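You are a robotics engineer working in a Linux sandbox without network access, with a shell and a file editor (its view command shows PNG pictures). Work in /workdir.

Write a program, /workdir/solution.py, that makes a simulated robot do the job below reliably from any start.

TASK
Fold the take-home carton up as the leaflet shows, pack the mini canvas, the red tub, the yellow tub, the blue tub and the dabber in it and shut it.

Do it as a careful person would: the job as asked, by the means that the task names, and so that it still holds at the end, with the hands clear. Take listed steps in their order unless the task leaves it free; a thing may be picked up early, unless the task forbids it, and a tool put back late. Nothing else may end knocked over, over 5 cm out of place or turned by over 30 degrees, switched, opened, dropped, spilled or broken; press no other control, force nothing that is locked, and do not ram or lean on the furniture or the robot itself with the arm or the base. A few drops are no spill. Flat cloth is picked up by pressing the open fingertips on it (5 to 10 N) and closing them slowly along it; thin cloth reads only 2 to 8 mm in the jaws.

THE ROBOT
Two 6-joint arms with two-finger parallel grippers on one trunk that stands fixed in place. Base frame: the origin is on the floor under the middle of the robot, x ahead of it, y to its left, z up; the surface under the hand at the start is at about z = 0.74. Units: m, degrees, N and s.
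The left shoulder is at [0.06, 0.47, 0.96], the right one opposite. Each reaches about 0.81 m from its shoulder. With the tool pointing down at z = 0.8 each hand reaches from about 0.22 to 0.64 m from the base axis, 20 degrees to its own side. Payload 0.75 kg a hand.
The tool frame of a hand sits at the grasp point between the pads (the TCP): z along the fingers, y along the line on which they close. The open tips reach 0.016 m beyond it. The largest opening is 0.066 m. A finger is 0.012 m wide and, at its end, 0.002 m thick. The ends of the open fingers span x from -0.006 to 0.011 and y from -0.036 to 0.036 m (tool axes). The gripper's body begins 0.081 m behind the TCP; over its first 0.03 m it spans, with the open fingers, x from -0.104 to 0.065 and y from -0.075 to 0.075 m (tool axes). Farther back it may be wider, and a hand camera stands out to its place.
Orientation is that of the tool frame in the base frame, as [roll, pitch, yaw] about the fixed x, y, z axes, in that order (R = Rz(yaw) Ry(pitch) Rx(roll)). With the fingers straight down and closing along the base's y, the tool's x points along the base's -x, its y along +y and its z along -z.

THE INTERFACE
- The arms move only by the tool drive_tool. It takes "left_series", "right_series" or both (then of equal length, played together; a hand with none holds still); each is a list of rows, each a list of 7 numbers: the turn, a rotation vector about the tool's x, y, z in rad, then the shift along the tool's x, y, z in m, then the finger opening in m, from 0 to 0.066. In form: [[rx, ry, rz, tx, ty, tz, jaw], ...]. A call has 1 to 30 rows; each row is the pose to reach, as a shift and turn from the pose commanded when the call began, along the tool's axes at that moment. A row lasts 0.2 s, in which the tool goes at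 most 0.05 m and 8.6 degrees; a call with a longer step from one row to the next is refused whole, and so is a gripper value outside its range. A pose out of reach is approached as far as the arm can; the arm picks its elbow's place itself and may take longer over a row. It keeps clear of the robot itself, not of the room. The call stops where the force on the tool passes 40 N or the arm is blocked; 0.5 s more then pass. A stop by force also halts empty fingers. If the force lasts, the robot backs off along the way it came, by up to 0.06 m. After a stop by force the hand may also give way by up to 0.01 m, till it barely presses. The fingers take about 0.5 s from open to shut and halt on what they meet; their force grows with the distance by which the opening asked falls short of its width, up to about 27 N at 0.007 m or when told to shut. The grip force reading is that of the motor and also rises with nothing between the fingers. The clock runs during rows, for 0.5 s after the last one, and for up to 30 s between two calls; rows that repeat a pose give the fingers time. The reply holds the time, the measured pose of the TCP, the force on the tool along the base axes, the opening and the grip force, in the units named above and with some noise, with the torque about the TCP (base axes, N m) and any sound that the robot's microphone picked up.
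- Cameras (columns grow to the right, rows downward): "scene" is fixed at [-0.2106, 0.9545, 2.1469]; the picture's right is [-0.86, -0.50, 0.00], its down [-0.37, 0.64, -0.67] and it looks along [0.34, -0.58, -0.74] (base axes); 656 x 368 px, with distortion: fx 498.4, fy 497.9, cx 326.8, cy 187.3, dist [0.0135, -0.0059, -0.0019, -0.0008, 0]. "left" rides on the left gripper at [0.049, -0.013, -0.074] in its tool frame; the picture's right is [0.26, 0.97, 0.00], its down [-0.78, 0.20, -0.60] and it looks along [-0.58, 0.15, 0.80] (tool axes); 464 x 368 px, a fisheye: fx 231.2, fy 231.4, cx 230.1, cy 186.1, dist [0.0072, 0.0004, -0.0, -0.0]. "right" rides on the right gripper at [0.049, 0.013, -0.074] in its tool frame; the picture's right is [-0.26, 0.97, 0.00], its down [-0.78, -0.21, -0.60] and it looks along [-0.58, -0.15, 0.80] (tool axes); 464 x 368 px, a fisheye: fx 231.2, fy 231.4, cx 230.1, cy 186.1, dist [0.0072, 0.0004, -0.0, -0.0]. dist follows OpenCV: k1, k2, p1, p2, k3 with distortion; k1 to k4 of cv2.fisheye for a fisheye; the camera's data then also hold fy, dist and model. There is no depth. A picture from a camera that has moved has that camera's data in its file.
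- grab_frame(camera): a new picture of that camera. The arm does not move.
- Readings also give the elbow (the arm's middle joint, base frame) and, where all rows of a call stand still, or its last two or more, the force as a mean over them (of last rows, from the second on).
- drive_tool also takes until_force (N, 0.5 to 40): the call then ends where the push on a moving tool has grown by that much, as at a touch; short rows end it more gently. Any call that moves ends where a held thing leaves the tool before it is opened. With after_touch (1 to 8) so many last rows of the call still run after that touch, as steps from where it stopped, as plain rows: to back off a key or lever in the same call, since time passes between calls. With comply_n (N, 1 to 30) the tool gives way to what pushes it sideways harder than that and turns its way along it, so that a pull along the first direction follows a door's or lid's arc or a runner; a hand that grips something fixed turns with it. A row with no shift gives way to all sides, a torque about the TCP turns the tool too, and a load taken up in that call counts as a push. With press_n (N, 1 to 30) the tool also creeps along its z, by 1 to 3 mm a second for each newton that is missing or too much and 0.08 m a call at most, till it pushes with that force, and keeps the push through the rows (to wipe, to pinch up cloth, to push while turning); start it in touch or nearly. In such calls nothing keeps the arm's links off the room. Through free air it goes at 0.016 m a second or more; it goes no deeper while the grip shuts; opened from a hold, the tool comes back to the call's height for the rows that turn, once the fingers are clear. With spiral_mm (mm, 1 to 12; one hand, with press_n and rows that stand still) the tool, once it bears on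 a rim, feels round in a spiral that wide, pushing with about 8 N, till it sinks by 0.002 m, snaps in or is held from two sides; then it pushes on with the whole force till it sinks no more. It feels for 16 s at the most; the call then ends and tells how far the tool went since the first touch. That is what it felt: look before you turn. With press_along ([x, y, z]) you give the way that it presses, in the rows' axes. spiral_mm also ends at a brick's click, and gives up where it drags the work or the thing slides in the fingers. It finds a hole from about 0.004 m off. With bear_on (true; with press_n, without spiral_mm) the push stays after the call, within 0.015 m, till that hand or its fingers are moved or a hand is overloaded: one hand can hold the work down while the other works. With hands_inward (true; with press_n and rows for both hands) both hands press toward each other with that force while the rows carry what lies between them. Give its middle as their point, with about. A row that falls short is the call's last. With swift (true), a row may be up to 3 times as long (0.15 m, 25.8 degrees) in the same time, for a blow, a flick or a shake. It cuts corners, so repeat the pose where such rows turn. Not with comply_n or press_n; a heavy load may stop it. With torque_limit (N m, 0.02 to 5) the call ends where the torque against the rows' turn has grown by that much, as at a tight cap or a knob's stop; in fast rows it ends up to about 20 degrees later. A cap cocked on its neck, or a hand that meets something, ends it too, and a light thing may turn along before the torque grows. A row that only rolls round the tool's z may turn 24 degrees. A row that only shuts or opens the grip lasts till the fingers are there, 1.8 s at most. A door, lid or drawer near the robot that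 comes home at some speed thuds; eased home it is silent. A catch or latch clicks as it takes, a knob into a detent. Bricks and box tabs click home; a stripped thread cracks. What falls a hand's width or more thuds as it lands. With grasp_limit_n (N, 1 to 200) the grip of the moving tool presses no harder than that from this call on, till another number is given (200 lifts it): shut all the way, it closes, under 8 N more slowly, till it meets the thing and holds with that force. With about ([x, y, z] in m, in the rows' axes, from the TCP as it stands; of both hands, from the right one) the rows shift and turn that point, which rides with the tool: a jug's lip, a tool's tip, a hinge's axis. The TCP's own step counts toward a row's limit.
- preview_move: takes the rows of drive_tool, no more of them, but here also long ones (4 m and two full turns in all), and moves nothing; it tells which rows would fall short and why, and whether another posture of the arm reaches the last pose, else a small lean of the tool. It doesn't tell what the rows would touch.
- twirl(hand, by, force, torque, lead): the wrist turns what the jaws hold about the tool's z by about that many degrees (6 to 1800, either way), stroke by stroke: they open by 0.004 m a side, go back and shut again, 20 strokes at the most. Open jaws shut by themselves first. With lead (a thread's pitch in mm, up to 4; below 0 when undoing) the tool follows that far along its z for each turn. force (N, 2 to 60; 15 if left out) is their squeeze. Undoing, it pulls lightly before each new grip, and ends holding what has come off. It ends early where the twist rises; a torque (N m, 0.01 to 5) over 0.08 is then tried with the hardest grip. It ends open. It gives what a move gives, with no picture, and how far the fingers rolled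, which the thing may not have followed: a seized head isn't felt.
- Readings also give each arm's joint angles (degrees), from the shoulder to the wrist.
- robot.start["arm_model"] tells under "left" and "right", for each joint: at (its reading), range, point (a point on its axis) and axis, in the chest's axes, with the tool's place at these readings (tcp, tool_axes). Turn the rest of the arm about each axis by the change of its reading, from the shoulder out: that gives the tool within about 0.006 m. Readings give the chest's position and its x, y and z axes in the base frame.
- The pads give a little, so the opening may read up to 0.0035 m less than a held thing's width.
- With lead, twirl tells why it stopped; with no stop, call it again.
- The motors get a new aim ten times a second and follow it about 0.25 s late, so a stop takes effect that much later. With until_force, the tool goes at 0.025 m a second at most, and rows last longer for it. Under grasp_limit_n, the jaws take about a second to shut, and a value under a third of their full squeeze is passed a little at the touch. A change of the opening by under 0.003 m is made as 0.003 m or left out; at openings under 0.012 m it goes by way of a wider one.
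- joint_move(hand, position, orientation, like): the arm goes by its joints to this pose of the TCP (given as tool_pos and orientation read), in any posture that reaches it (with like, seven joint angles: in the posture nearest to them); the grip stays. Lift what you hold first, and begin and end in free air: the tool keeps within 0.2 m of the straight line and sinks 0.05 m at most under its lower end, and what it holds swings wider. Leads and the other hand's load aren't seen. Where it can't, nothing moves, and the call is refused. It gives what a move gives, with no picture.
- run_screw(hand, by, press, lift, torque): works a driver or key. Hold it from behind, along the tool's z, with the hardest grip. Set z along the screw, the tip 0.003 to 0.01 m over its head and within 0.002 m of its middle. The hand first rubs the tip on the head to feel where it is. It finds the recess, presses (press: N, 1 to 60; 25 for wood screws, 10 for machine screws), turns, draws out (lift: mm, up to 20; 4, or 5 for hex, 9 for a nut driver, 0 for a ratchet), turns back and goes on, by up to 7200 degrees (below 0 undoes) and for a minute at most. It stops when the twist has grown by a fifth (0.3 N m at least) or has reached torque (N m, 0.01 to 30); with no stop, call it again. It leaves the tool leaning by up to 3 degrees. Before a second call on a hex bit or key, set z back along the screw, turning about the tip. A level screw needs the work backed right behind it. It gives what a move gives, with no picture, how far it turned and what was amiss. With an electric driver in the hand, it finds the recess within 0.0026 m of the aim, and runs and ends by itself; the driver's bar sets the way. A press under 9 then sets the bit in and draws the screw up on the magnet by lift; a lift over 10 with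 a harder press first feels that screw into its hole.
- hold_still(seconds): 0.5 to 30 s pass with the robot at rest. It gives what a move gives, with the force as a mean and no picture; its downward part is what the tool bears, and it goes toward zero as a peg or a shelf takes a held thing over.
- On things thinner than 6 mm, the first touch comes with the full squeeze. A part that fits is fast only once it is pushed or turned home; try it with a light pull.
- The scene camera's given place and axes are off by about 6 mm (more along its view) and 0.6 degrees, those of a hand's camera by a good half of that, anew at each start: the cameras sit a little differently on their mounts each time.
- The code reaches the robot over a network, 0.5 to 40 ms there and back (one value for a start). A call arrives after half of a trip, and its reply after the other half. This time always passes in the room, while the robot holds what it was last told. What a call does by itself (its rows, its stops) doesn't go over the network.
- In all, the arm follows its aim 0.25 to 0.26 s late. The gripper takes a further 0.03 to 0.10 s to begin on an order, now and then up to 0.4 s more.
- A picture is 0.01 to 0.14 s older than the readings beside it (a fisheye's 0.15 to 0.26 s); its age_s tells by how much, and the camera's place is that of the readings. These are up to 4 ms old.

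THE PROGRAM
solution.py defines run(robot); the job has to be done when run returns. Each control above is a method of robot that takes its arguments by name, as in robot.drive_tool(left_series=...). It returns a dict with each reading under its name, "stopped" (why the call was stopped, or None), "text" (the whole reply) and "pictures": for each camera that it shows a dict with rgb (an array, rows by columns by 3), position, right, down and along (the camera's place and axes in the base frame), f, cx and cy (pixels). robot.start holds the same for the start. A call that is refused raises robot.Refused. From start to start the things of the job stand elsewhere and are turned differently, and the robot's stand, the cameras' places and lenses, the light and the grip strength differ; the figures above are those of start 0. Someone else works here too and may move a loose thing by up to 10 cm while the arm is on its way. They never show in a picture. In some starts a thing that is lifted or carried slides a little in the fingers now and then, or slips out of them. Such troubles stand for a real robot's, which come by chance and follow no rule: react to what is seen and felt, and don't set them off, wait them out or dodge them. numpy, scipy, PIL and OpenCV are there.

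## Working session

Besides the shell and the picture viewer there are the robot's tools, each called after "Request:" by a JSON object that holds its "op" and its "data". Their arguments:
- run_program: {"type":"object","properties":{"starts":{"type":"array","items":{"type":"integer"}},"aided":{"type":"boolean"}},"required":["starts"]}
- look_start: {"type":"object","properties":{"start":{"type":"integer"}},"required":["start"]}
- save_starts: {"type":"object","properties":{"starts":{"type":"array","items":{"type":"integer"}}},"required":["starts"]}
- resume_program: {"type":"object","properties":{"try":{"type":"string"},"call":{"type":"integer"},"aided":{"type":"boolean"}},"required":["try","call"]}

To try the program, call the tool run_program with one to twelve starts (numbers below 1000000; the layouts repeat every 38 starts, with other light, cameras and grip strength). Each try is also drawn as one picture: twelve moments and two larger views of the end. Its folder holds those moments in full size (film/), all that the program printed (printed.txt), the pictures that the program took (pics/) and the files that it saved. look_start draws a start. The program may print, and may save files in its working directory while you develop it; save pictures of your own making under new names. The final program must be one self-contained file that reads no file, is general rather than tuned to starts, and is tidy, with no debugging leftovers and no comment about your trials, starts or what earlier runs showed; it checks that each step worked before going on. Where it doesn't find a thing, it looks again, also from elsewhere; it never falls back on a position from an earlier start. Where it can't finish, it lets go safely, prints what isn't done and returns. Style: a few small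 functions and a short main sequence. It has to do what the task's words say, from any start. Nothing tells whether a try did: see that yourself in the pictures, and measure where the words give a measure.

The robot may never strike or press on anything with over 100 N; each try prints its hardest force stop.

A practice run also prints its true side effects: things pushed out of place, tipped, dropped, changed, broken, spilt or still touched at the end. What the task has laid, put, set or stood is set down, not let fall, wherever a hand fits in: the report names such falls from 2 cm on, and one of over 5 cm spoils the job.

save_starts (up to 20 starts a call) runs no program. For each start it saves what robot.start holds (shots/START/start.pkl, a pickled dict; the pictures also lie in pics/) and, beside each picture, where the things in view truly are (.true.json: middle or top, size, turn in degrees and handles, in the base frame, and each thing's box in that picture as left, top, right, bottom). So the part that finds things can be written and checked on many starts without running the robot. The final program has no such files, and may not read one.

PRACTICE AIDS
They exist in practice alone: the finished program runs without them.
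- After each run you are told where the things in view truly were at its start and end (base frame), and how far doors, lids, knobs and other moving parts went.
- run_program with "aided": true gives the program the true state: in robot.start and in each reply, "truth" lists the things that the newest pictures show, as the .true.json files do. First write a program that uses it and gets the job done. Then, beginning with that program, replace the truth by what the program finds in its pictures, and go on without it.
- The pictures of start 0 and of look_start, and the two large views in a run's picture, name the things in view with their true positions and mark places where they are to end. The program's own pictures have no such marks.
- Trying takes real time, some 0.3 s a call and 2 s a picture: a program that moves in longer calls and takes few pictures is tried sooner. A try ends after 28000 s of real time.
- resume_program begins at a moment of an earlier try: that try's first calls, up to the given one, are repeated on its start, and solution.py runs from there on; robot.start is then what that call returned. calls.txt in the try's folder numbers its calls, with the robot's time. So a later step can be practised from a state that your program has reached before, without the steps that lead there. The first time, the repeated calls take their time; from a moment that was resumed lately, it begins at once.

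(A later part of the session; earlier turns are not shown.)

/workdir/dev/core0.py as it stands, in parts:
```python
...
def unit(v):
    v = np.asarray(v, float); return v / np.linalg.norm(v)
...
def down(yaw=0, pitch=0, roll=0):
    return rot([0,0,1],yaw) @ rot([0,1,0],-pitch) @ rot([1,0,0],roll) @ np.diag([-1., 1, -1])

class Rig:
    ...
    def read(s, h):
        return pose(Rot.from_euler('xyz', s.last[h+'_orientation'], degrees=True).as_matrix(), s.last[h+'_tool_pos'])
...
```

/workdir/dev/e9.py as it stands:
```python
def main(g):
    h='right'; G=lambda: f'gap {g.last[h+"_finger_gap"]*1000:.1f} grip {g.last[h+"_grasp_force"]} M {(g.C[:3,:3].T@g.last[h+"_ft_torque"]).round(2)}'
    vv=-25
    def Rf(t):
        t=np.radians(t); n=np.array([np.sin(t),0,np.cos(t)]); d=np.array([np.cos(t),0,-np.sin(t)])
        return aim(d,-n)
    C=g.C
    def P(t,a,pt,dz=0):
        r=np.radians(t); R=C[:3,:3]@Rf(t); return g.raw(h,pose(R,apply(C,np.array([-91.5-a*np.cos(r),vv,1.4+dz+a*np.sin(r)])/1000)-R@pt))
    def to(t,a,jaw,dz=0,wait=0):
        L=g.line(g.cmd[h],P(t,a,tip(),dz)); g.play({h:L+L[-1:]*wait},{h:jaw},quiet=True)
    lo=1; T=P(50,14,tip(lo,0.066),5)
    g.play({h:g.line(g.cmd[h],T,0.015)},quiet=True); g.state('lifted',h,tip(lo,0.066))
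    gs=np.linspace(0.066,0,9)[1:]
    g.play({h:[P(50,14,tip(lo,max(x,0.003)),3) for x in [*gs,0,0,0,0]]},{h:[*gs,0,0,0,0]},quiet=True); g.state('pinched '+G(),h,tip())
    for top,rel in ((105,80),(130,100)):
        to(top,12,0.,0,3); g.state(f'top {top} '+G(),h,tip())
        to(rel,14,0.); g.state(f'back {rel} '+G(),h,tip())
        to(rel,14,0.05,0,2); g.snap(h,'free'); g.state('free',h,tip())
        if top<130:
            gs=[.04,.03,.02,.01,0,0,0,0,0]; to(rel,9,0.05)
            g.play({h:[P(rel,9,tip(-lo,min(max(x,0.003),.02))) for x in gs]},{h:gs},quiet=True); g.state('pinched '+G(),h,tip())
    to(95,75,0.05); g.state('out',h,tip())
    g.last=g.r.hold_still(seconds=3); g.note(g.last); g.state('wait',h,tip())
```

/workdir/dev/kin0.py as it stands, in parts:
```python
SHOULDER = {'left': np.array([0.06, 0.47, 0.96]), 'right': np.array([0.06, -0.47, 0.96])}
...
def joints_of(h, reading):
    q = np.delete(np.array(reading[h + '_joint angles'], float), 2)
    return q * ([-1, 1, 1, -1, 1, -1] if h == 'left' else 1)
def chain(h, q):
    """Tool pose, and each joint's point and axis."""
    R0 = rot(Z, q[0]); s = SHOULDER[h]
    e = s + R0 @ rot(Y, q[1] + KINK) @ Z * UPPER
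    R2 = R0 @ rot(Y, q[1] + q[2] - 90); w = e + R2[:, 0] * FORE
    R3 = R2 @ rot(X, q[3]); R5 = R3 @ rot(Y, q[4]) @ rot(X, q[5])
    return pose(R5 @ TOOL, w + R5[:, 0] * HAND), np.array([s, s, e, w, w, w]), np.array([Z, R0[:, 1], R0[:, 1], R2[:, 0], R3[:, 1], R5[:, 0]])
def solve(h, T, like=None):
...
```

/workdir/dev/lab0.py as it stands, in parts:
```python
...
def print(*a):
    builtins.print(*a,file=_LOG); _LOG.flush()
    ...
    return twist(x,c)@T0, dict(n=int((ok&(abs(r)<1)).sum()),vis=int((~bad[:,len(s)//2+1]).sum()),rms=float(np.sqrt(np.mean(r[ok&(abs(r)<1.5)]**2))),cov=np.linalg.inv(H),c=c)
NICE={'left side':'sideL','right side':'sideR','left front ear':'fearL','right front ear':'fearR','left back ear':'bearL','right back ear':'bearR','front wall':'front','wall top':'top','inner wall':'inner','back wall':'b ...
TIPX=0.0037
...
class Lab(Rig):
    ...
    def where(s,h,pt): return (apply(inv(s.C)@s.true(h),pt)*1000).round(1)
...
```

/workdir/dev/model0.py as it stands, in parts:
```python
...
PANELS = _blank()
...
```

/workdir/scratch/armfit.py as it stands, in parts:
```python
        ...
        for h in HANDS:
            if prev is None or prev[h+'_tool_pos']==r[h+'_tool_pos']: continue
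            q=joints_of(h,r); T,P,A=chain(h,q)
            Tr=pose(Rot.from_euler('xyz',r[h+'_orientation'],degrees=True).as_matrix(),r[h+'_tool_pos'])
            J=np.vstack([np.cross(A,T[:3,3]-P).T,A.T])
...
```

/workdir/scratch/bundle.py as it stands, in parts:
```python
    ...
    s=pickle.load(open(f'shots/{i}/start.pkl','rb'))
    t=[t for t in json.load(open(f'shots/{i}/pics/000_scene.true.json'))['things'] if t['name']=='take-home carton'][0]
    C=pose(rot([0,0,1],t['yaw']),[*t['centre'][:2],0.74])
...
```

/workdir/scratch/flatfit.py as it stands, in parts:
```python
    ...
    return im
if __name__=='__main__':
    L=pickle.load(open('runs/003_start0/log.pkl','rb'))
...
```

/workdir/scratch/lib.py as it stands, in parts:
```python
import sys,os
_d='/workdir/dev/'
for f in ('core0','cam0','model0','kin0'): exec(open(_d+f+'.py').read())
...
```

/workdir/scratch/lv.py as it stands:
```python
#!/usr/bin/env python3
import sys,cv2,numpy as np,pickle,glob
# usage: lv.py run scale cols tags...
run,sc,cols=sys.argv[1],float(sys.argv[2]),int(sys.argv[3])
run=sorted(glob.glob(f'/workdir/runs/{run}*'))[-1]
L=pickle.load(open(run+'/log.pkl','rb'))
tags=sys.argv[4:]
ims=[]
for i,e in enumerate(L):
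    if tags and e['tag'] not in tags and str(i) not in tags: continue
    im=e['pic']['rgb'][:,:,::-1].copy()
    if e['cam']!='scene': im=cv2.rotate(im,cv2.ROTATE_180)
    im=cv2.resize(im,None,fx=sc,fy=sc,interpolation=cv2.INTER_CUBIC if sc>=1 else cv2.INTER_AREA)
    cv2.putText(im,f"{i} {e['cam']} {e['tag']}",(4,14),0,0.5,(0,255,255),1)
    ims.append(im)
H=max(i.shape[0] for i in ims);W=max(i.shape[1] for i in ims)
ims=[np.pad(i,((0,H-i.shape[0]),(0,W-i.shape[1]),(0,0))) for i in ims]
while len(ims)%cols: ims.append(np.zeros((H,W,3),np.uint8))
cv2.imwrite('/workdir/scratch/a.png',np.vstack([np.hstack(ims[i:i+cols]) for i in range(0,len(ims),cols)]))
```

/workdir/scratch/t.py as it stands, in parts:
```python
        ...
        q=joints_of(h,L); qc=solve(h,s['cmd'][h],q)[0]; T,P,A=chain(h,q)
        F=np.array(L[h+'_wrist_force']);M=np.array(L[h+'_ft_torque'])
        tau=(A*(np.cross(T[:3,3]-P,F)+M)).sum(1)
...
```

```bash
mkdir -p /workdir/sim; cd /workdir; cat > sim/sim.py <<'E'
"""Local stand-in for the robot and the carton (development only)."""
import mujoco, numpy as np, cv2, copy, pickle
from scipy.spatial.transform import Rotation as Rot, Slerp
import types
K=types.ModuleType('K')
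for f in ('core0','cam0','model0','kin0'): exec(open('/workdir/dev/'+f+'.py').read(),K.__dict__)
pose,inv,apply,rot,HANDS=K.pose,K.inv,K.apply,K.rot,K.HANDS
S=lambda a:' '.join('%.6g'%x for x in np.ravel(a))
def quat(R): return Rot.from_matrix(R).as_quat()[[3,0,1,2]]
NAME={'sideL':'left side','sideR':'right side','fearL':'left front ear','fearR':'right front ear','bearL':'left back ear','bearR':'right back ear','front':'front wall','top':'wall top','inner':'inner wall','back':'back wall','lid':'lid','flap':'lid flap','wingL':'left lid wing','wingR':'right lid wing'}
LEN={'side':187,'fear':43,'bear':43,'fron':187,'top':180,'inne':180,'back':184,'lid':173,'flap':163,'wing':171}
DEF=dict(mu_f=.7,mu_t=.35,mu_c=.4,My=.35,ear=1.,limit=178,neg=-60,setk=.52,kp=[58,175,150,60,37,10.4],fr=[.15,1.2,1.3,.2,.7,.08],sag=1.0,off=0.,edge=.28,C=(.40,-.08,0.),seed=0,items=None,boards=None)
LIM=np.array([[-175,175],[-104,70],[2,178],[-175,175],[-105,126],[-175,175]])
def xml(P):
    A=[];B=[];act=[];eq=[];ex=[]
    for s,n in((1,'p'),(-1,'m')):
        v=[(x,s*y,z) for z,xs,ys in((16,(-1.2,8.6),(0,2.2)),(-60,(-27.5,24.5),(7,33))) for x in xs for y in ys]
        A.append(f'<mesh name="f{n}" vertex="{S(np.array(v)/1000)}"/>')
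    for h in HANDS:
        ct,ca=(2,1|4|8) if h=='left' else (4,1|2|8)
        def g(name,body,rgb='.25 .25 .28',mu=.5): return f'<geom name="{h}:{name}" {body} contype="{ct}" conaffinity="{ca}" rgba="{rgb} 1" priority="2" friction="{mu} .002 .0001" mass="0"/>'
        def box(name,x,y,z,rgb='.3 .3 .33'):
            b=np.array([x,y,z])/1000; return g(name,f'type="box" pos="{S(b.mean(1))}" size="{S(abs(b[:,1]-b[:,0])/2)}"',rgb)
        I=lambda m,p='0 0 0',i=1e-3:f'<inertial pos="{p}" mass="{m}" diaginertia="{i} {i} {i}"/>'
        def J(i,ax): return f'<joint name="{h}{i}" axis="{ax}" damping="{P["kp"][i]*.1}" armature="{[.1,.395,.383,.14,.02,.01][i]}" frictionloss="{P["fr"][i]}" solreffriction=".004 1" solimpfriction=".99 .999 .001"/>'
        col='.45 .2 .2' if h=='right' else '.2 .25 .5'
        fing=''.join(f'<body name="{h}f{n}" gravcomp="1">{I(.05,i=1e-5)}<joint name="{h}f{n}" type="slide" axis="0 {s} 0" range="-.0005 .0331" armature=".2" damping="150"/>{g("finger"+n,f"""type="mesh" mesh="f{n}" """,col,P["mu_f"])}{box("root"+n,(-25,22),(s*7,s*30),(-81,-60))}</body>' for s,n in((1,'p'),(-1,'m')))
        B.append(f'''<body pos="{S(K.SHOULDER[h])}" gravcomp="1">{I(.5)}{J(0,"0 0 1")}
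<body gravcomp="1">{I(.8,".02 0 .2",.007)}{J(1,"0 1 0")}{g("upper",'type="capsule" size=".028" fromto="0 0 0 0 0 .3"')}
<body pos=".06 0 .3" gravcomp="1">{I(.3,".1 0 0")}{J(2,"0 1 0")}{g("fore",'type="capsule" size=".028" fromto="0 0 0 .3 0 0"')}
<body pos=".2 0 0" gravcomp="1">{I(.4,".05 0 0")}{J(3,"1 0 0")}
<body pos=".1 0 0" gravcomp="1">{I(.12,".04 0 0",1e-4)}{J(4,"0 1 0")}
<body gravcomp="1">{I(.6,".1 0 0")}{J(5,"1 0 0")}
<body name="{h}" pos="{K.HAND} 0 0" quat="{S(quat(K.TOOL))}">
{box("rail",(-20,20),(-75,75),(-103,-81))}{box("motor",(-35,15),(-16,16),(-140,-95))}{box("housing",(-104,-45),(-28,28),(-142,-98))}{box("fisheye",(20,65),(-28,28),(-99,-76),".1 .4 .1")}
{g("wrist",'type="capsule" size=".03" fromto="0 0 -.14 0 0 -.2"')}{fing}</body></body></body></body></body></body></body>''')
        act+= [f'<position joint="{h}{i}" kp="{P["kp"][i]}"/>' for i in range(6)]+[f'<position joint="{h}fp" kp="15400" forcelimited="true" forcerange="-54 54"/>']
        eq.append(f'<joint joint1="{h}fp" joint2="{h}fm" solref=".004 1" solimp=".999 .9999 .001"/>')
    def panel(n):
        par,hp,ax,o=K.PANELS[n]
        if n=='inner': polys=[np.array([(-89.7,-151.5),(89.7,-151.5),(86.6,-196.1),(-86.6,-196.1)])/1000]
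        else: polys=[o]
        t=f'<body name="{n}" '+(f'pos="{P["C"][0]} {P["C"][1]} .74" quat="{S(quat(rot([0,0,1],P["C"][2])))}"><freejoint name="base"/>' if par is None else
           f'><joint name="{n}" pos="{S(hp)}" axis="{S(ax)}" range="{P["neg"]} {100 if n in("top","inner") and P.get("stiff_top") else P["limit"]}" armature="3e-5" damping=".004" stiffness="1" frictionloss="{.012*LEN[n[:4]]/187}" solreflimit=".004 1" solimplimit=".99 .999 .001"/>')
        for k,o in enumerate(polys):
            A.append(f'<mesh name="{n}{k}" vertex="{S([(x,y,z) for x,y in o for z in (0,K.CARD)])}"/>')
            t+=f'<geom name="{n}" type="mesh" mesh="{n}{k}" density="170" contype="1" conaffinity="15" rgba=".95 .93 .88 1" friction="{P["mu_c"]} .002 .0001"/>'
        return t+''.join(panel(c) for c,p in K.PANELS.items() if p[0]==n)+'</body>'
    B.append(panel('base'))
    for a,b in(('front','inner'),('base','top')): ex.append(f'<exclude body1="{a}" body2="{b}"/>')
    for name,(x,y,yaw) in (P['items'] or {}).items():
        sh='type="cylinder" size=".018 .01"' if 'tub' in name else 'type="box" size=".035 .025 .008"' if 'canvas' in name else 'type="box" size=".045 .0085 .0085"'
        B.append(f'<body name="{name}" pos="{x} {y} .7565" quat="{S(quat(rot([0,0,1],yaw)))}"><freejoint/><geom name="{name}" {sh} mass=".02" contype="1" conaffinity="15" rgba=".8 .5 .1 1" friction=".5"/></body>')
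    W=''.join(f'<geom name="board{k}" type="box" size=".045 .12 .003" pos="{x} {y} .743" quat="{S(quat(rot([0,0,1],yaw)))}" contype="8" conaffinity="7" rgba=".5 .3 .15 1"/>' for k,(x,y,yaw) in enumerate(P['boards'] or []))
    return f'''<mujoco><option timestep=".002" cone="elliptic" impratio="10" integrator="implicitfast" noslip_iterations="0"/>
<default><geom solref=".004 1" solimp=".995 .999 .0005" condim="3"/></default><asset>{"".join(A)}</asset><worldbody>
<geom name="table" type="box" pos="{P["edge"]+.5} 0 .72" size=".5 .8 .02" contype="8" conaffinity="7" priority="1" friction="{P["mu_t"]} .002 .0001" rgba=".5 .65 .58 1"/>
<geom name="platform" type="box" pos="0 0 .79" size=".18 .6 .04" contype="8" conaffinity="7" rgba=".35 .35 .35 1"/>{W}
{"".join(B)}</worldbody><contact>{"".join(ex)}</contact><equality>{"".join(eq)}</equality><actuator>{"".join(act)}</actuator></mujoco>'''
class Refused(Exception): pass
class Sim:
    Refused=Refused; is_sim=True
    def __init__(s,**kw):
        s.P=P={**DEF,**kw}; s.m=m=mujoco.MjModel.from_xml_string(xml(P)); s.d=d=mujoco.MjData(m)
        s.rng=np.random.default_rng(P['seed'])
        s.off={h:s.rng.normal(size=6)*[.35,.35,.5,1.2,1.2,1.2]*P['off'] for h in HANDS}
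        s.qa={h:m.joint(h+'0').qposadr[0] for h in HANDS}; s.va={h:m.joint(h+'0').dofadr[0] for h in HANDS}; s.ua={'left':0,'right':7}
        s.names=[n for n in K.PANELS if n!='base']; s.ca=np.array([m.joint(n).qposadr[0] for n in s.names]); s.cj=np.array([m.joint(n).id for n in s.names])
        s.My=np.array([P['My']*LEN[n[:4]]/187*(P['ear'] if 'ear' in n else 1) for n in s.names])
        s.hi=np.full(14,8.); s.rest=np.zeros(14); s.latched=False
        s.cmd={};s.q={};s.jaw={};s.limit={h:27. for h in HANDS}
        for h,p in(('left',[.33,.11,.98]),('right',[.40,-.23,.98])): s.place(h,pose(K.down(),p),.066)
        s.queue=[]; s.hits={}; s.frames=[]; s.watch=None; s.peak=0
        s.crease(); mujoco.mj_forward(m,d); s.wait(.1); s.start=s.reply(None)
    def place(s,h,T,jaw):
        q=K.solve(h,T)[0]; s.cmd[h]=T; s.q[h]=q; s.jaw[h]=jaw; a=s.qa[h]
        s.d.qpos[a:a+6]=s.mj(h,q); s.d.qpos[a+6:a+8]=jaw/2; s.d.ctrl[s.ua[h]:s.ua[h]+7]=[*s.mj(h,q),jaw/2]; s.queue=[]
    def setfold(s,ang):
        for n,a in ang.items():
            i=s.names.index(n); s.d.qpos[s.ca[i]]=np.radians(a); s.rest[i]=a; s.hi[i]=max(8,(a+2.8)/s.P['setk'])
        s.crease(); mujoco.mj_forward(s.m,s.d)
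    def mj(s,h,q): return np.radians(q+s.off[h]-[0,0,90,0,0,0])
    def joints(s,h): return np.degrees(s.d.qpos[s.qa[h]:s.qa[h]+6])-s.off[h]+[0,0,90,0,0,0]
    def ang(s): return dict(zip(s.names,np.degrees(s.d.qpos[s.ca])))
    def crease(s):
        th=np.degrees(s.d.qpos[s.ca]); k=s.P['setk']
        up=th>s.hi; s.hi=np.where(up,th,s.hi); s.rest=np.where(up,np.maximum(s.rest,k*th-2.8),s.rest)
        dn=th<s.rest-8; s.rest=np.where(dn,th+8,s.rest); s.hi=np.where(dn,np.maximum(s.rest+8,(s.rest+2.8)/k),s.hi)
        stiff=s.My/np.radians(s.hi-s.rest); rest=s.rest.copy()
        i=[s.names.index(n) for n in('front','top','inner')]
        if not s.latched and abs(th[i[0]]-90)<6 and abs(th[i].sum()-270)<3 and abs(th[i[0]]+th[i[1]]-180)<20: s.latched=True; s.click=True
        if s.latched: rest[i]=90; stiff[i]=[10,3,3]
        s.m.jnt_stiffness[s.cj]=stiff; s.m.qpos_spring[s.ca]=np.radians(rest)
    def body(s,n): b=s.d.body(n); return pose(b.xmat.reshape(3,3),b.xpos)
    def wrench(s,h):
        q=s.joints(h); T,P,A=K.chain(h,q); J=np.vstack([np.cross(A,T[:3,3]-P).T,A.T]); u=s.ua[h]
        tau=s.d.actuator_force[u:u+6]+s.d.qfrc_applied[s.va[h]:s.va[h]+6]*.5-np.array(s.P['kp'])*.1*s.d.qvel[s.va[h]:s.va[h]+6]
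        W=np.diag([1,1,1,.1,.1,.1]); Jt=J.T@W
        return -W@np.linalg.solve(Jt.T@Jt+1e-5*np.eye(6),Jt.T@tau)
    def contacts(s):
        out={}; f=np.zeros(6)
        for i,c in enumerate(s.d.contact):
            mujoco.mj_contactForce(s.m,s.d,i,f); a,b=s.m.geom(c.geom1).name,s.m.geom(c.geom2).name
            F=c.frame.reshape(3,3).T@f[:3]
            if ':' in b and ':' not in a: a,b,F=b,a,-F
            out[a,b]=out.get((a,b),0)+F
        return out
    def touch(s):
        R=s.body('base')[:3,:3]
        return ' '.join(f'{a[0]+a[a.index(":"):] if ":" in a else a}>{b}{(R.T@F).round(0).astype(int).tolist()}'.replace(', ',',').replace('finger','') for (a,b),F in s.contacts().items() if np.linalg.norm(F)>.6 and 'table' not in (a,b) or (':' in a and np.linalg.norm(F)>.6))
    def tick(s):
        """0.02 s"""
        s.queue.append({h:np.r_[s.mj(h,s.q[h]),s.jaw[h]/2-(.004 if s.jaw[h]<=0 else 0)] for h in HANDS})
        if len(s.queue)>7:
            c=s.queue.pop(0)
            for h in HANDS:
                u=s.ua[h]; s.d.ctrl[u:u+7]=c[h]; s.m.actuator_forcerange[u+6]=[-2*s.limit[h]-.1,54]
                s.d.qfrc_applied[s.va[h]+1]=s.P['sag']
        for k in range(2): s.crease(); mujoco.mj_step(s.m,s.d,5)
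        s.n=getattr(s,'n',0)+1
        if s.n%5==0:
            for (a,b),F in s.contacts().items():
                if ':' in a and ('finger' not in a or ':' in b or b=='platform'): s.hits[a,b]=max(s.hits.get((a,b),0),round(np.linalg.norm(F),1))
            if s.watch: s.watch(s)
    def wait(s,t):
        for _ in range(round(t/.02)): s.tick()
    def truth(s):
        C=s.body('base'); out=[dict(name='take-home carton',centre=apply(C,[0,0,.0014]).round(3).tolist(),yaw=round(float(np.degrees(np.arctan2(C[1,0],C[0,0])))),tilt=round(float(np.degrees(np.arccos(min(1,C[2,2]))))))]
        return out+[dict(name='take-home carton '+NAME[n],now=round(float(a),1)) for n,a in s.ang().items()]
    def reply(s,stopped,text=''):
        r=dict(stopped=stopped,text=text,clock=round(s.d.time,2),pictures={},truth=s.truth())
        if getattr(s,'click',False): r['text']+='\nsound: a click'; s.click=False
        for h in HANDS:
            q=s.joints(h); T=K.chain(h,q)[0]; w=s.wrench(h); a=s.qa[h]; qq=q*([-1,1,1,-1,1,-1] if h=='left' else 1)
            r.update({h+'_tool_pos':T[:3,3].round(4).tolist(),h+'_orientation':Rot.from_matrix(T[:3,:3]).as_euler('xyz',degrees=True).round(1).tolist(),h+'_wrist_force':w[:3].round(1).tolist(),h+'_ft_torque':w[3:].round(2).tolist(),
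              h+'_finger_gap':round(max(0,s.d.qpos[a+6]+s.d.qpos[a+7]),4),h+'_grasp_force':round(max(0,-s.d.actuator_force[s.ua[h]+6]/2),1),h+'_joint angles':np.insert(qq,2,0).round(1).tolist()})
        return r
    def ik(s,h,T):
        q,L=K.solve(h,T,s.q[h]); bad=(q<LIM[:,0])|(q>LIM[:,1])
        if L>.604: return None,'too far'
        if bad.any(): return None,f'joint {bad.argmax()} at its end {q.round(0)}'
        if abs(q-s.q[h]).max()>25: return None,f'posture {s.q[h].round(0)} {q.round(0)}'
        return q,''
    def drive_tool(s,left_series=None,right_series=None,until_force=None,grasp_limit_n=None,swift=False,**kw):
        assert not kw,kw
        ser={h:np.array(x) for h,x in(('left',left_series),('right',right_series)) if x is not None}; n=len(next(iter(ser.values())))
        if not 1<=n<=30 or any(len(x)!=n for x in ser.values()): raise Refused('rows')
        path={h:[s.cmd[h]]+[s.cmd[h]@pose(Rot.from_rotvec(r[:3]).as_matrix(),r[3:6]) for r in x] for h,x in ser.items()}
        k=3 if swift else 1
        for h,P in path.items():
            if (ser[h][:,6]<0).any() or (ser[h][:,6]>.066).any(): raise Refused('jaw')
            for a,b in zip(P,P[1:]):
                D=inv(a)@b; rv=np.degrees(Rot.from_matrix(D[:3,:3]).as_rotvec())
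                if np.linalg.norm(D[:3,3])>.05*k or np.linalg.norm(rv)>(24 if np.linalg.norm(rv[:2])<.01 else 8.6*k): raise Refused(f'long step {D[:3,3]} {rv}')
            if grasp_limit_n: s.limit[h]=min(27.,grasp_limit_n)
        F0={h:s.wrench(h)[:3] for h in ser}; stopped=None; text=''
        for i in range(n):
            D={h:inv(P[i])@P[i+1] for h,P in path.items()}; steps=10
            if until_force: steps=max(10,int(max(np.linalg.norm(x[:3,3]) for x in D.values())/.025/.02))
            j0=dict(s.jaw); rv={h:Rot.from_matrix(x[:3,:3]).as_rotvec() for h,x in D.items()}
            for t in np.arange(1,steps+1)/steps:
                for h in ser:
                    T=path[h][i]@pose(Rot.from_rotvec(rv[h]*t).as_matrix(),D[h][:3,3]*t); q,why=s.ik(h,T)
                    if q is None: text=f'{h} hand out of reach: row {i+1} {why}'; break
                    s.q[h]=q; s.cmd[h]=T; s.jaw[h]=ser[h][i,6]
                if text: break
                s.tick()
                if s.n%2==0:
                    for h in ser:
                        F=s.wrench(h)[:3]; d=path[h][i+1][:3,3]-path[h][i][:3,3]; s.peak=max(s.peak,np.linalg.norm(F))
                        if np.linalg.norm(F)>40 and np.linalg.norm(F)>np.linalg.norm(F0[h]): stopped='force'
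                        if until_force and np.linalg.norm(d)>1e-6 and -(F-F0[h])@d/np.linalg.norm(d)>until_force: stopped='touch'
                if stopped: break
            if stopped or text: break
            if all(np.allclose(x,np.eye(4),atol=1e-7) for x in D.values()) and any(j0[h]!=s.jaw[h] for h in ser): s.wait(.4)
        if stopped or text:
            for h in ser: s.q[h]=s.joints(h); s.cmd[h]=K.chain(h,s.q[h])[0]
        s.wait(.5); return s.reply(stopped,text)
    def hold_still(s,seconds): s.wait(seconds); return s.reply(None)
    def grab_frame(s,camera): return dict(truth=s.truth(),pictures={camera:None})
    def state(s):
        keep={k:copy.deepcopy(v) for k,v in s.__dict__.items() if k not in('m','d','watch','frames')}
        return keep,s.d.qpos.copy(),s.d.qvel.copy(),s.d.ctrl.copy(),s.d.time
    def restore(s,st):
        s.__dict__.update(copy.deepcopy(st[0])); s.d.qpos[:],s.d.qvel[:],s.d.ctrl[:],s.d.time=st[1:]; s.crease(); mujoco.mj_forward(s.m,s.d)
    def cast(s,eye,rays):
        n=len(rays); gid=np.zeros(n,np.int32); dist=np.zeros(n); nrm=np.zeros(3*n)
        mujoco.mj_multiRay(s.m,s.d,np.array(eye,float),rays.ravel(),None,True,-1,gid,dist,nrm,n,3.)
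        return gid,dist,nrm.reshape(-1,3)
    def view(s,az=200,el=30,at=(0,0,30),width=.5,size=(320,240),tag=''):
        C=s.body('base'); c=C[:3,3]+np.array(at)/1000; d=-rot([0,0,1],az)@rot([0,1,0],-el)@[1,0,0]
        r=K.unit(np.cross(d,[0,0,1])); dn=np.cross(d,r); W,H=size; D=1.2
        x,y=np.meshgrid(np.arange(W)-W/2,np.arange(H)-H/2); rays=d*D+(x[...,None]*r+y[...,None]*dn)*width/W
        rays=(rays/np.linalg.norm(rays,axis=-1,keepdims=True)).reshape(-1,3)
        gid,dist,nrm=s.cast(c-d*D,rays)
        im=(s.m.geom_rgba[gid,:3]*(.55+.3*abs(nrm@K.unit([.3,.5,.8]))+.25*abs(nrm@d))[:,None]).clip(0,1); im[gid<0]=.85
        im=im.reshape(H,W,3); G=gid.reshape(H,W); e=(G!=np.roll(G,1,0))|(G!=np.roll(G,1,1)); im[e]*=.55
        im=np.ascontiguousarray((im[...,::-1]*255).astype(np.uint8)); cv2.putText(im,tag,(3,12),0,.42,(0,0,200),1)
        s.frames.append(im); return im
    def sheet(s,cols=4,fn='/workdir/scratch/a.png'):
        ims=list(s.frames)
        while len(ims)%cols: ims.append(ims[0]*0)
        cv2.imwrite(fn,np.vstack([np.hstack(ims[i:i+cols]) for i in range(0,len(ims),cols)]))
if __name__=='__main__':
    import time; t=time.time(); s=Sim(); print(time.time()-t, s.m.body_subtreemass[s.m.body('base').id]); t=time.time(); s.wait(2); print(time.time()-t)
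    print(s.reply(None)); t=time.time(); s.view(width=.9); s.setfold({n:90 for n in s.names if n not in('lid',)}); s.view(az=-60,width=.9); print(time.time()-t); s.wait(1); print(s.ang(),s.touch()); s.view(az=-60); s.sheet(3)
E
python3 sim/sim.py
```

```text
0.027549266815185547 0.06627029257329112
0.1774277687072754
{'stopped': None, 'text': '', 'clock': 2.1, 'pictures': {}, 'truth': [{'name': 'take-home carton', 'centre': [0.4, -0.08, 0.741], 'yaw': 0, 'tilt': 0}, {'name': 'take-home carton front wall', 'now': 0.0}, {'name': 'take-home carton wall top', 'now': -0.0}, {'name': 'take-home carton inner wall', 'now': -0.0}, {'name': 'take-home carton back wall', 'now': 0.0}, {'name': 'take-home carton lid', 'now': -0.0}, {'name': 'take-home carton lid flap', 'now': 0.0}, {'name': 'take-home carton left side', 'now': -0.0}, {'name': 'take-home carton left front ear', 'now': 0.0}, {'name': 'take-home carton left back ear', 'now': 0.0}, {'name': 'take-home carton left lid wing', 'now': -0.0}, {'name': 'take-home carton right side', 'now': 0.0}, {'name': 'take-home carton right front ear', 'now': -0.0}, {'name': 'take-home carton right back ear', 'now': -0.0}, {'name': 'take-home carton right lid wing', 'now': 0.0}], 'left_tool_pos': [0.33, 0.11, 0.98], 'left_orientation': [180.0, -0.0, -180.0], 'left_wrist_force': [-1.0, 1.4, 0.3], 'left_ft_torque': [-0.27, -0.2, -0.0], 'left_finger_gap': np.float64(0.066), 'left_grasp_force': np.float64(0.0), 'left_joint angles': [53.1, 18.8, 0.0, 79.8, -0.0, 81.4, 53.1], 'right_tool_pos': [0.4, -0.23, 0.98], 'right_orientation': [-180.0, -0.0, 180.0], 'right_wrist_force': [-1.3, -0.9, 0.3], 'right_ft_torque': [0.18, -0.26, 0.0], 'right_finger_gap': np.float64(0.066), 'right_grasp_force': np.float64(0.0), 'right_joint angles': [35.2, 12.3,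 0.0, 89.4, -0.0, 78.3, 35.2]}
0.13233399391174316
{'front': np.float64(90.0015425785042), 'top': np.float64(90.0051356788077), 'inner': np.float64(89.99999692780453), 'back': np.float64(90.4658974808685), 'lid': np.float64(0.04415911999364167), 'flap': np.float64(90.1487630060975), 'sideL': np.float64(90.1496533184159), 'fearL': np.float64(90.00001571998796), 'bearL': np.float64(89.99999444929414), 'wingL': np.float64(90.00000155529048), 'sideR': np.float64(90.14964487055461), 'fearR': np.float64(90.00001243951075), 'bearR': np.float64(89.99998925872816), 'wingR': np.float64(89.99999842168833)} 
```

View /workdir/scratch/a.png

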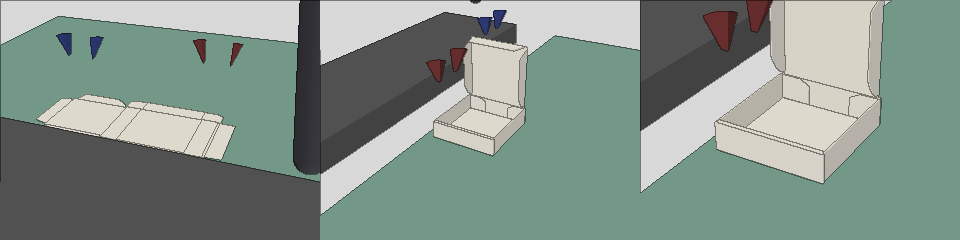

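```bash
cd /workdir; cat > scratch/t.py <<'E'
import sys; sys.path.insert(0,'/workdir/sim')
from sim import *
s=Sim()
for n in ('right:rail','right:rootp','right:fingerp','right:wrist'):
    g=s.m.geom(n); print(n,g.size,s.d.geom(n).xpos,g.rgba,g.rbound)
    gid=np.zeros(1,np.int32); p=s.d.geom(n).xpos+[.5,0,0]
    print(mujoco.mj_ray(s.m,s.d,p,np.array([-1.,0,0]),None,True,-1,gid),gid, s.cast(p,np.array([[-1.,0,0]])))
E
python3 scratch/t.py
```

```text
right:rail [0.02  0.075 0.011] [ 0.4   -0.23   1.072] [0.3  0.3  0.33 1.  ] [0.07839643]
0.48 [15] (array([-1], dtype=int32), array([-1.]), array([[0., 0., 0.]]))
right:rootp [0.0235 0.0115 0.0105] [ 0.4015 -0.1785  1.0505] [0.3  0.3  0.33 1.  ] [0.02819131]
0.4764999999999999 [21] (array([-1], dtype=int32), array([-1.]), array([[0., 0., 0.]]))
right:fingerp [0.0132994  0.02754833 0.0567786 ] [ 0.40001001 -0.18241554  1.01822321] [0.45 0.2  0.2  1.  ] [0.06449491]
0.48004592462907403 [20] (array([-1], dtype=int32), array([-1.]), array([[0., 0., 0.]]))
right:wrist [0.03 0.03 0.  ] [ 0.4  -0.23  1.15] [0.25 0.25 0.28 1.  ] [0.06]
0.4699999999999998 [19] (array([-1], dtype=int32), array([-1.]), array([[0., 0., 0.]]))
```

```bash
cd /workdir; python3 - <<'E'
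s=open('sim/sim.py').read()
a=s.index("    def cast(s,eye,rays):"); b=s.index("    def view(")
s=s[:a]+'''    def hulls(s):
        from scipy.spatial import ConvexHull
        H=[]; ring=np.c_[np.cos(np.arange(12)*np.pi/6),np.sin(np.arange(12)*np.pi/6)]
        for i in range(s.m.ngeom):
            t,z=s.m.geom_type[i],s.m.geom_size[i]
            if t==7: k=s.m.geom_dataid[i]; v=s.m.mesh_vert[s.m.mesh_vertadr[k]:][:s.m.mesh_vertnum[k]]
            elif t==6: v=np.array([(a,b,c) for a in(-1,1) for b in(-1,1) for c in(-1,1)])*z
            else: v=np.array([(*(r*z[0]*k),e*(z[1]+(z[0]*l if t==3 else 0))) for r in ring for e in(-1,1) for k,l in(((1,0),(.6,.8)) if t==3 else((1,0),))])
            H.append(np.unique(ConvexHull(v).equations.round(6),axis=0))
        return H
    def cast(s,eye,rays,hide=('platform',)):
        if not hasattr(Sim,'H') or len(Sim.H)!=s.m.ngeom: Sim.H=s.hulls()
        n=len(rays); gid=np.full(n,-1); dist=np.full(n,9.); nrm=np.zeros((n,3))
        for i,E in enumerate(Sim.H):
            if any(k in s.m.geom(i).name for k in hide): continue
            c=s.d.geom_xpos[i]-eye; R=s.d.geom_xmat[i].reshape(3,3); b=rays@c
            j=np.flatnonzero(c@c-b*b<s.m.geom_rbound[i]**2); N=E[:,:3]@R.T
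            den=rays[j]@N.T; den[den==0]=1e-12; t=(N@c-E[:,3])/den
            tin=np.where(den<0,t,-9); k=tin.argmax(1); tin=tin.max(1); ok=(tin<np.where(den>0,t,9).min(1))&(tin>0)&(tin<dist[j])
            j=j[ok]; gid[j]=i; dist[j]=tin[ok]; nrm[j]=N[k[ok]]
        return gid,dist,nrm
'''+s[b:]
s=s.replace("gid,dist,nrm=s.cast(c-d*D,rays)","gid,dist,nrm=s.cast(c-d*D,rays,('platform','upper'))")
open('sim/sim.py','w').write(s)
E
python3 sim/sim.py | tail -2 | cut -c1-100
```

```text
0.18725371360778809
{'front': np.float64(90.0015425785042), 'top': np.float64(90.0051356788077), 'inner': np.float64(89.
```

View /workdir/scratch/a.png

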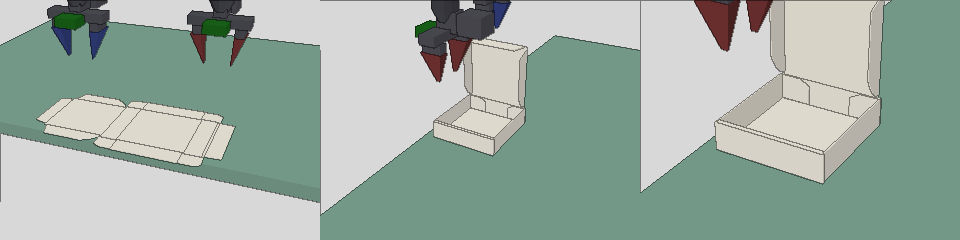

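```bash
cd /workdir; python3 - <<'E'
import pickle,glob
for r in ('016','017','018'):
    L=pickle.load(open(glob.glob(f'runs/{r}*')[0]+'/log.pkl','rb')); print(r,[(e['tag'],e['cam']) for e in L])
E
python3 scratch/lv.py 017 1.6 2; cp scratch/a.png scratch/b.png; python3 scratch/lv.py 018 1.6 2
```

```text
016 [('hover', 'right'), ('edge', 'right'), ('under', 'right'), ('pinched', 'right'), ('free', 'right')]
017 [('start', 'right'), ('free', 'right'), ('free', 'right'), ('free', 'right'), ('free', 'right')]
018 [('free', 'right'), ('free', 'right')]
```

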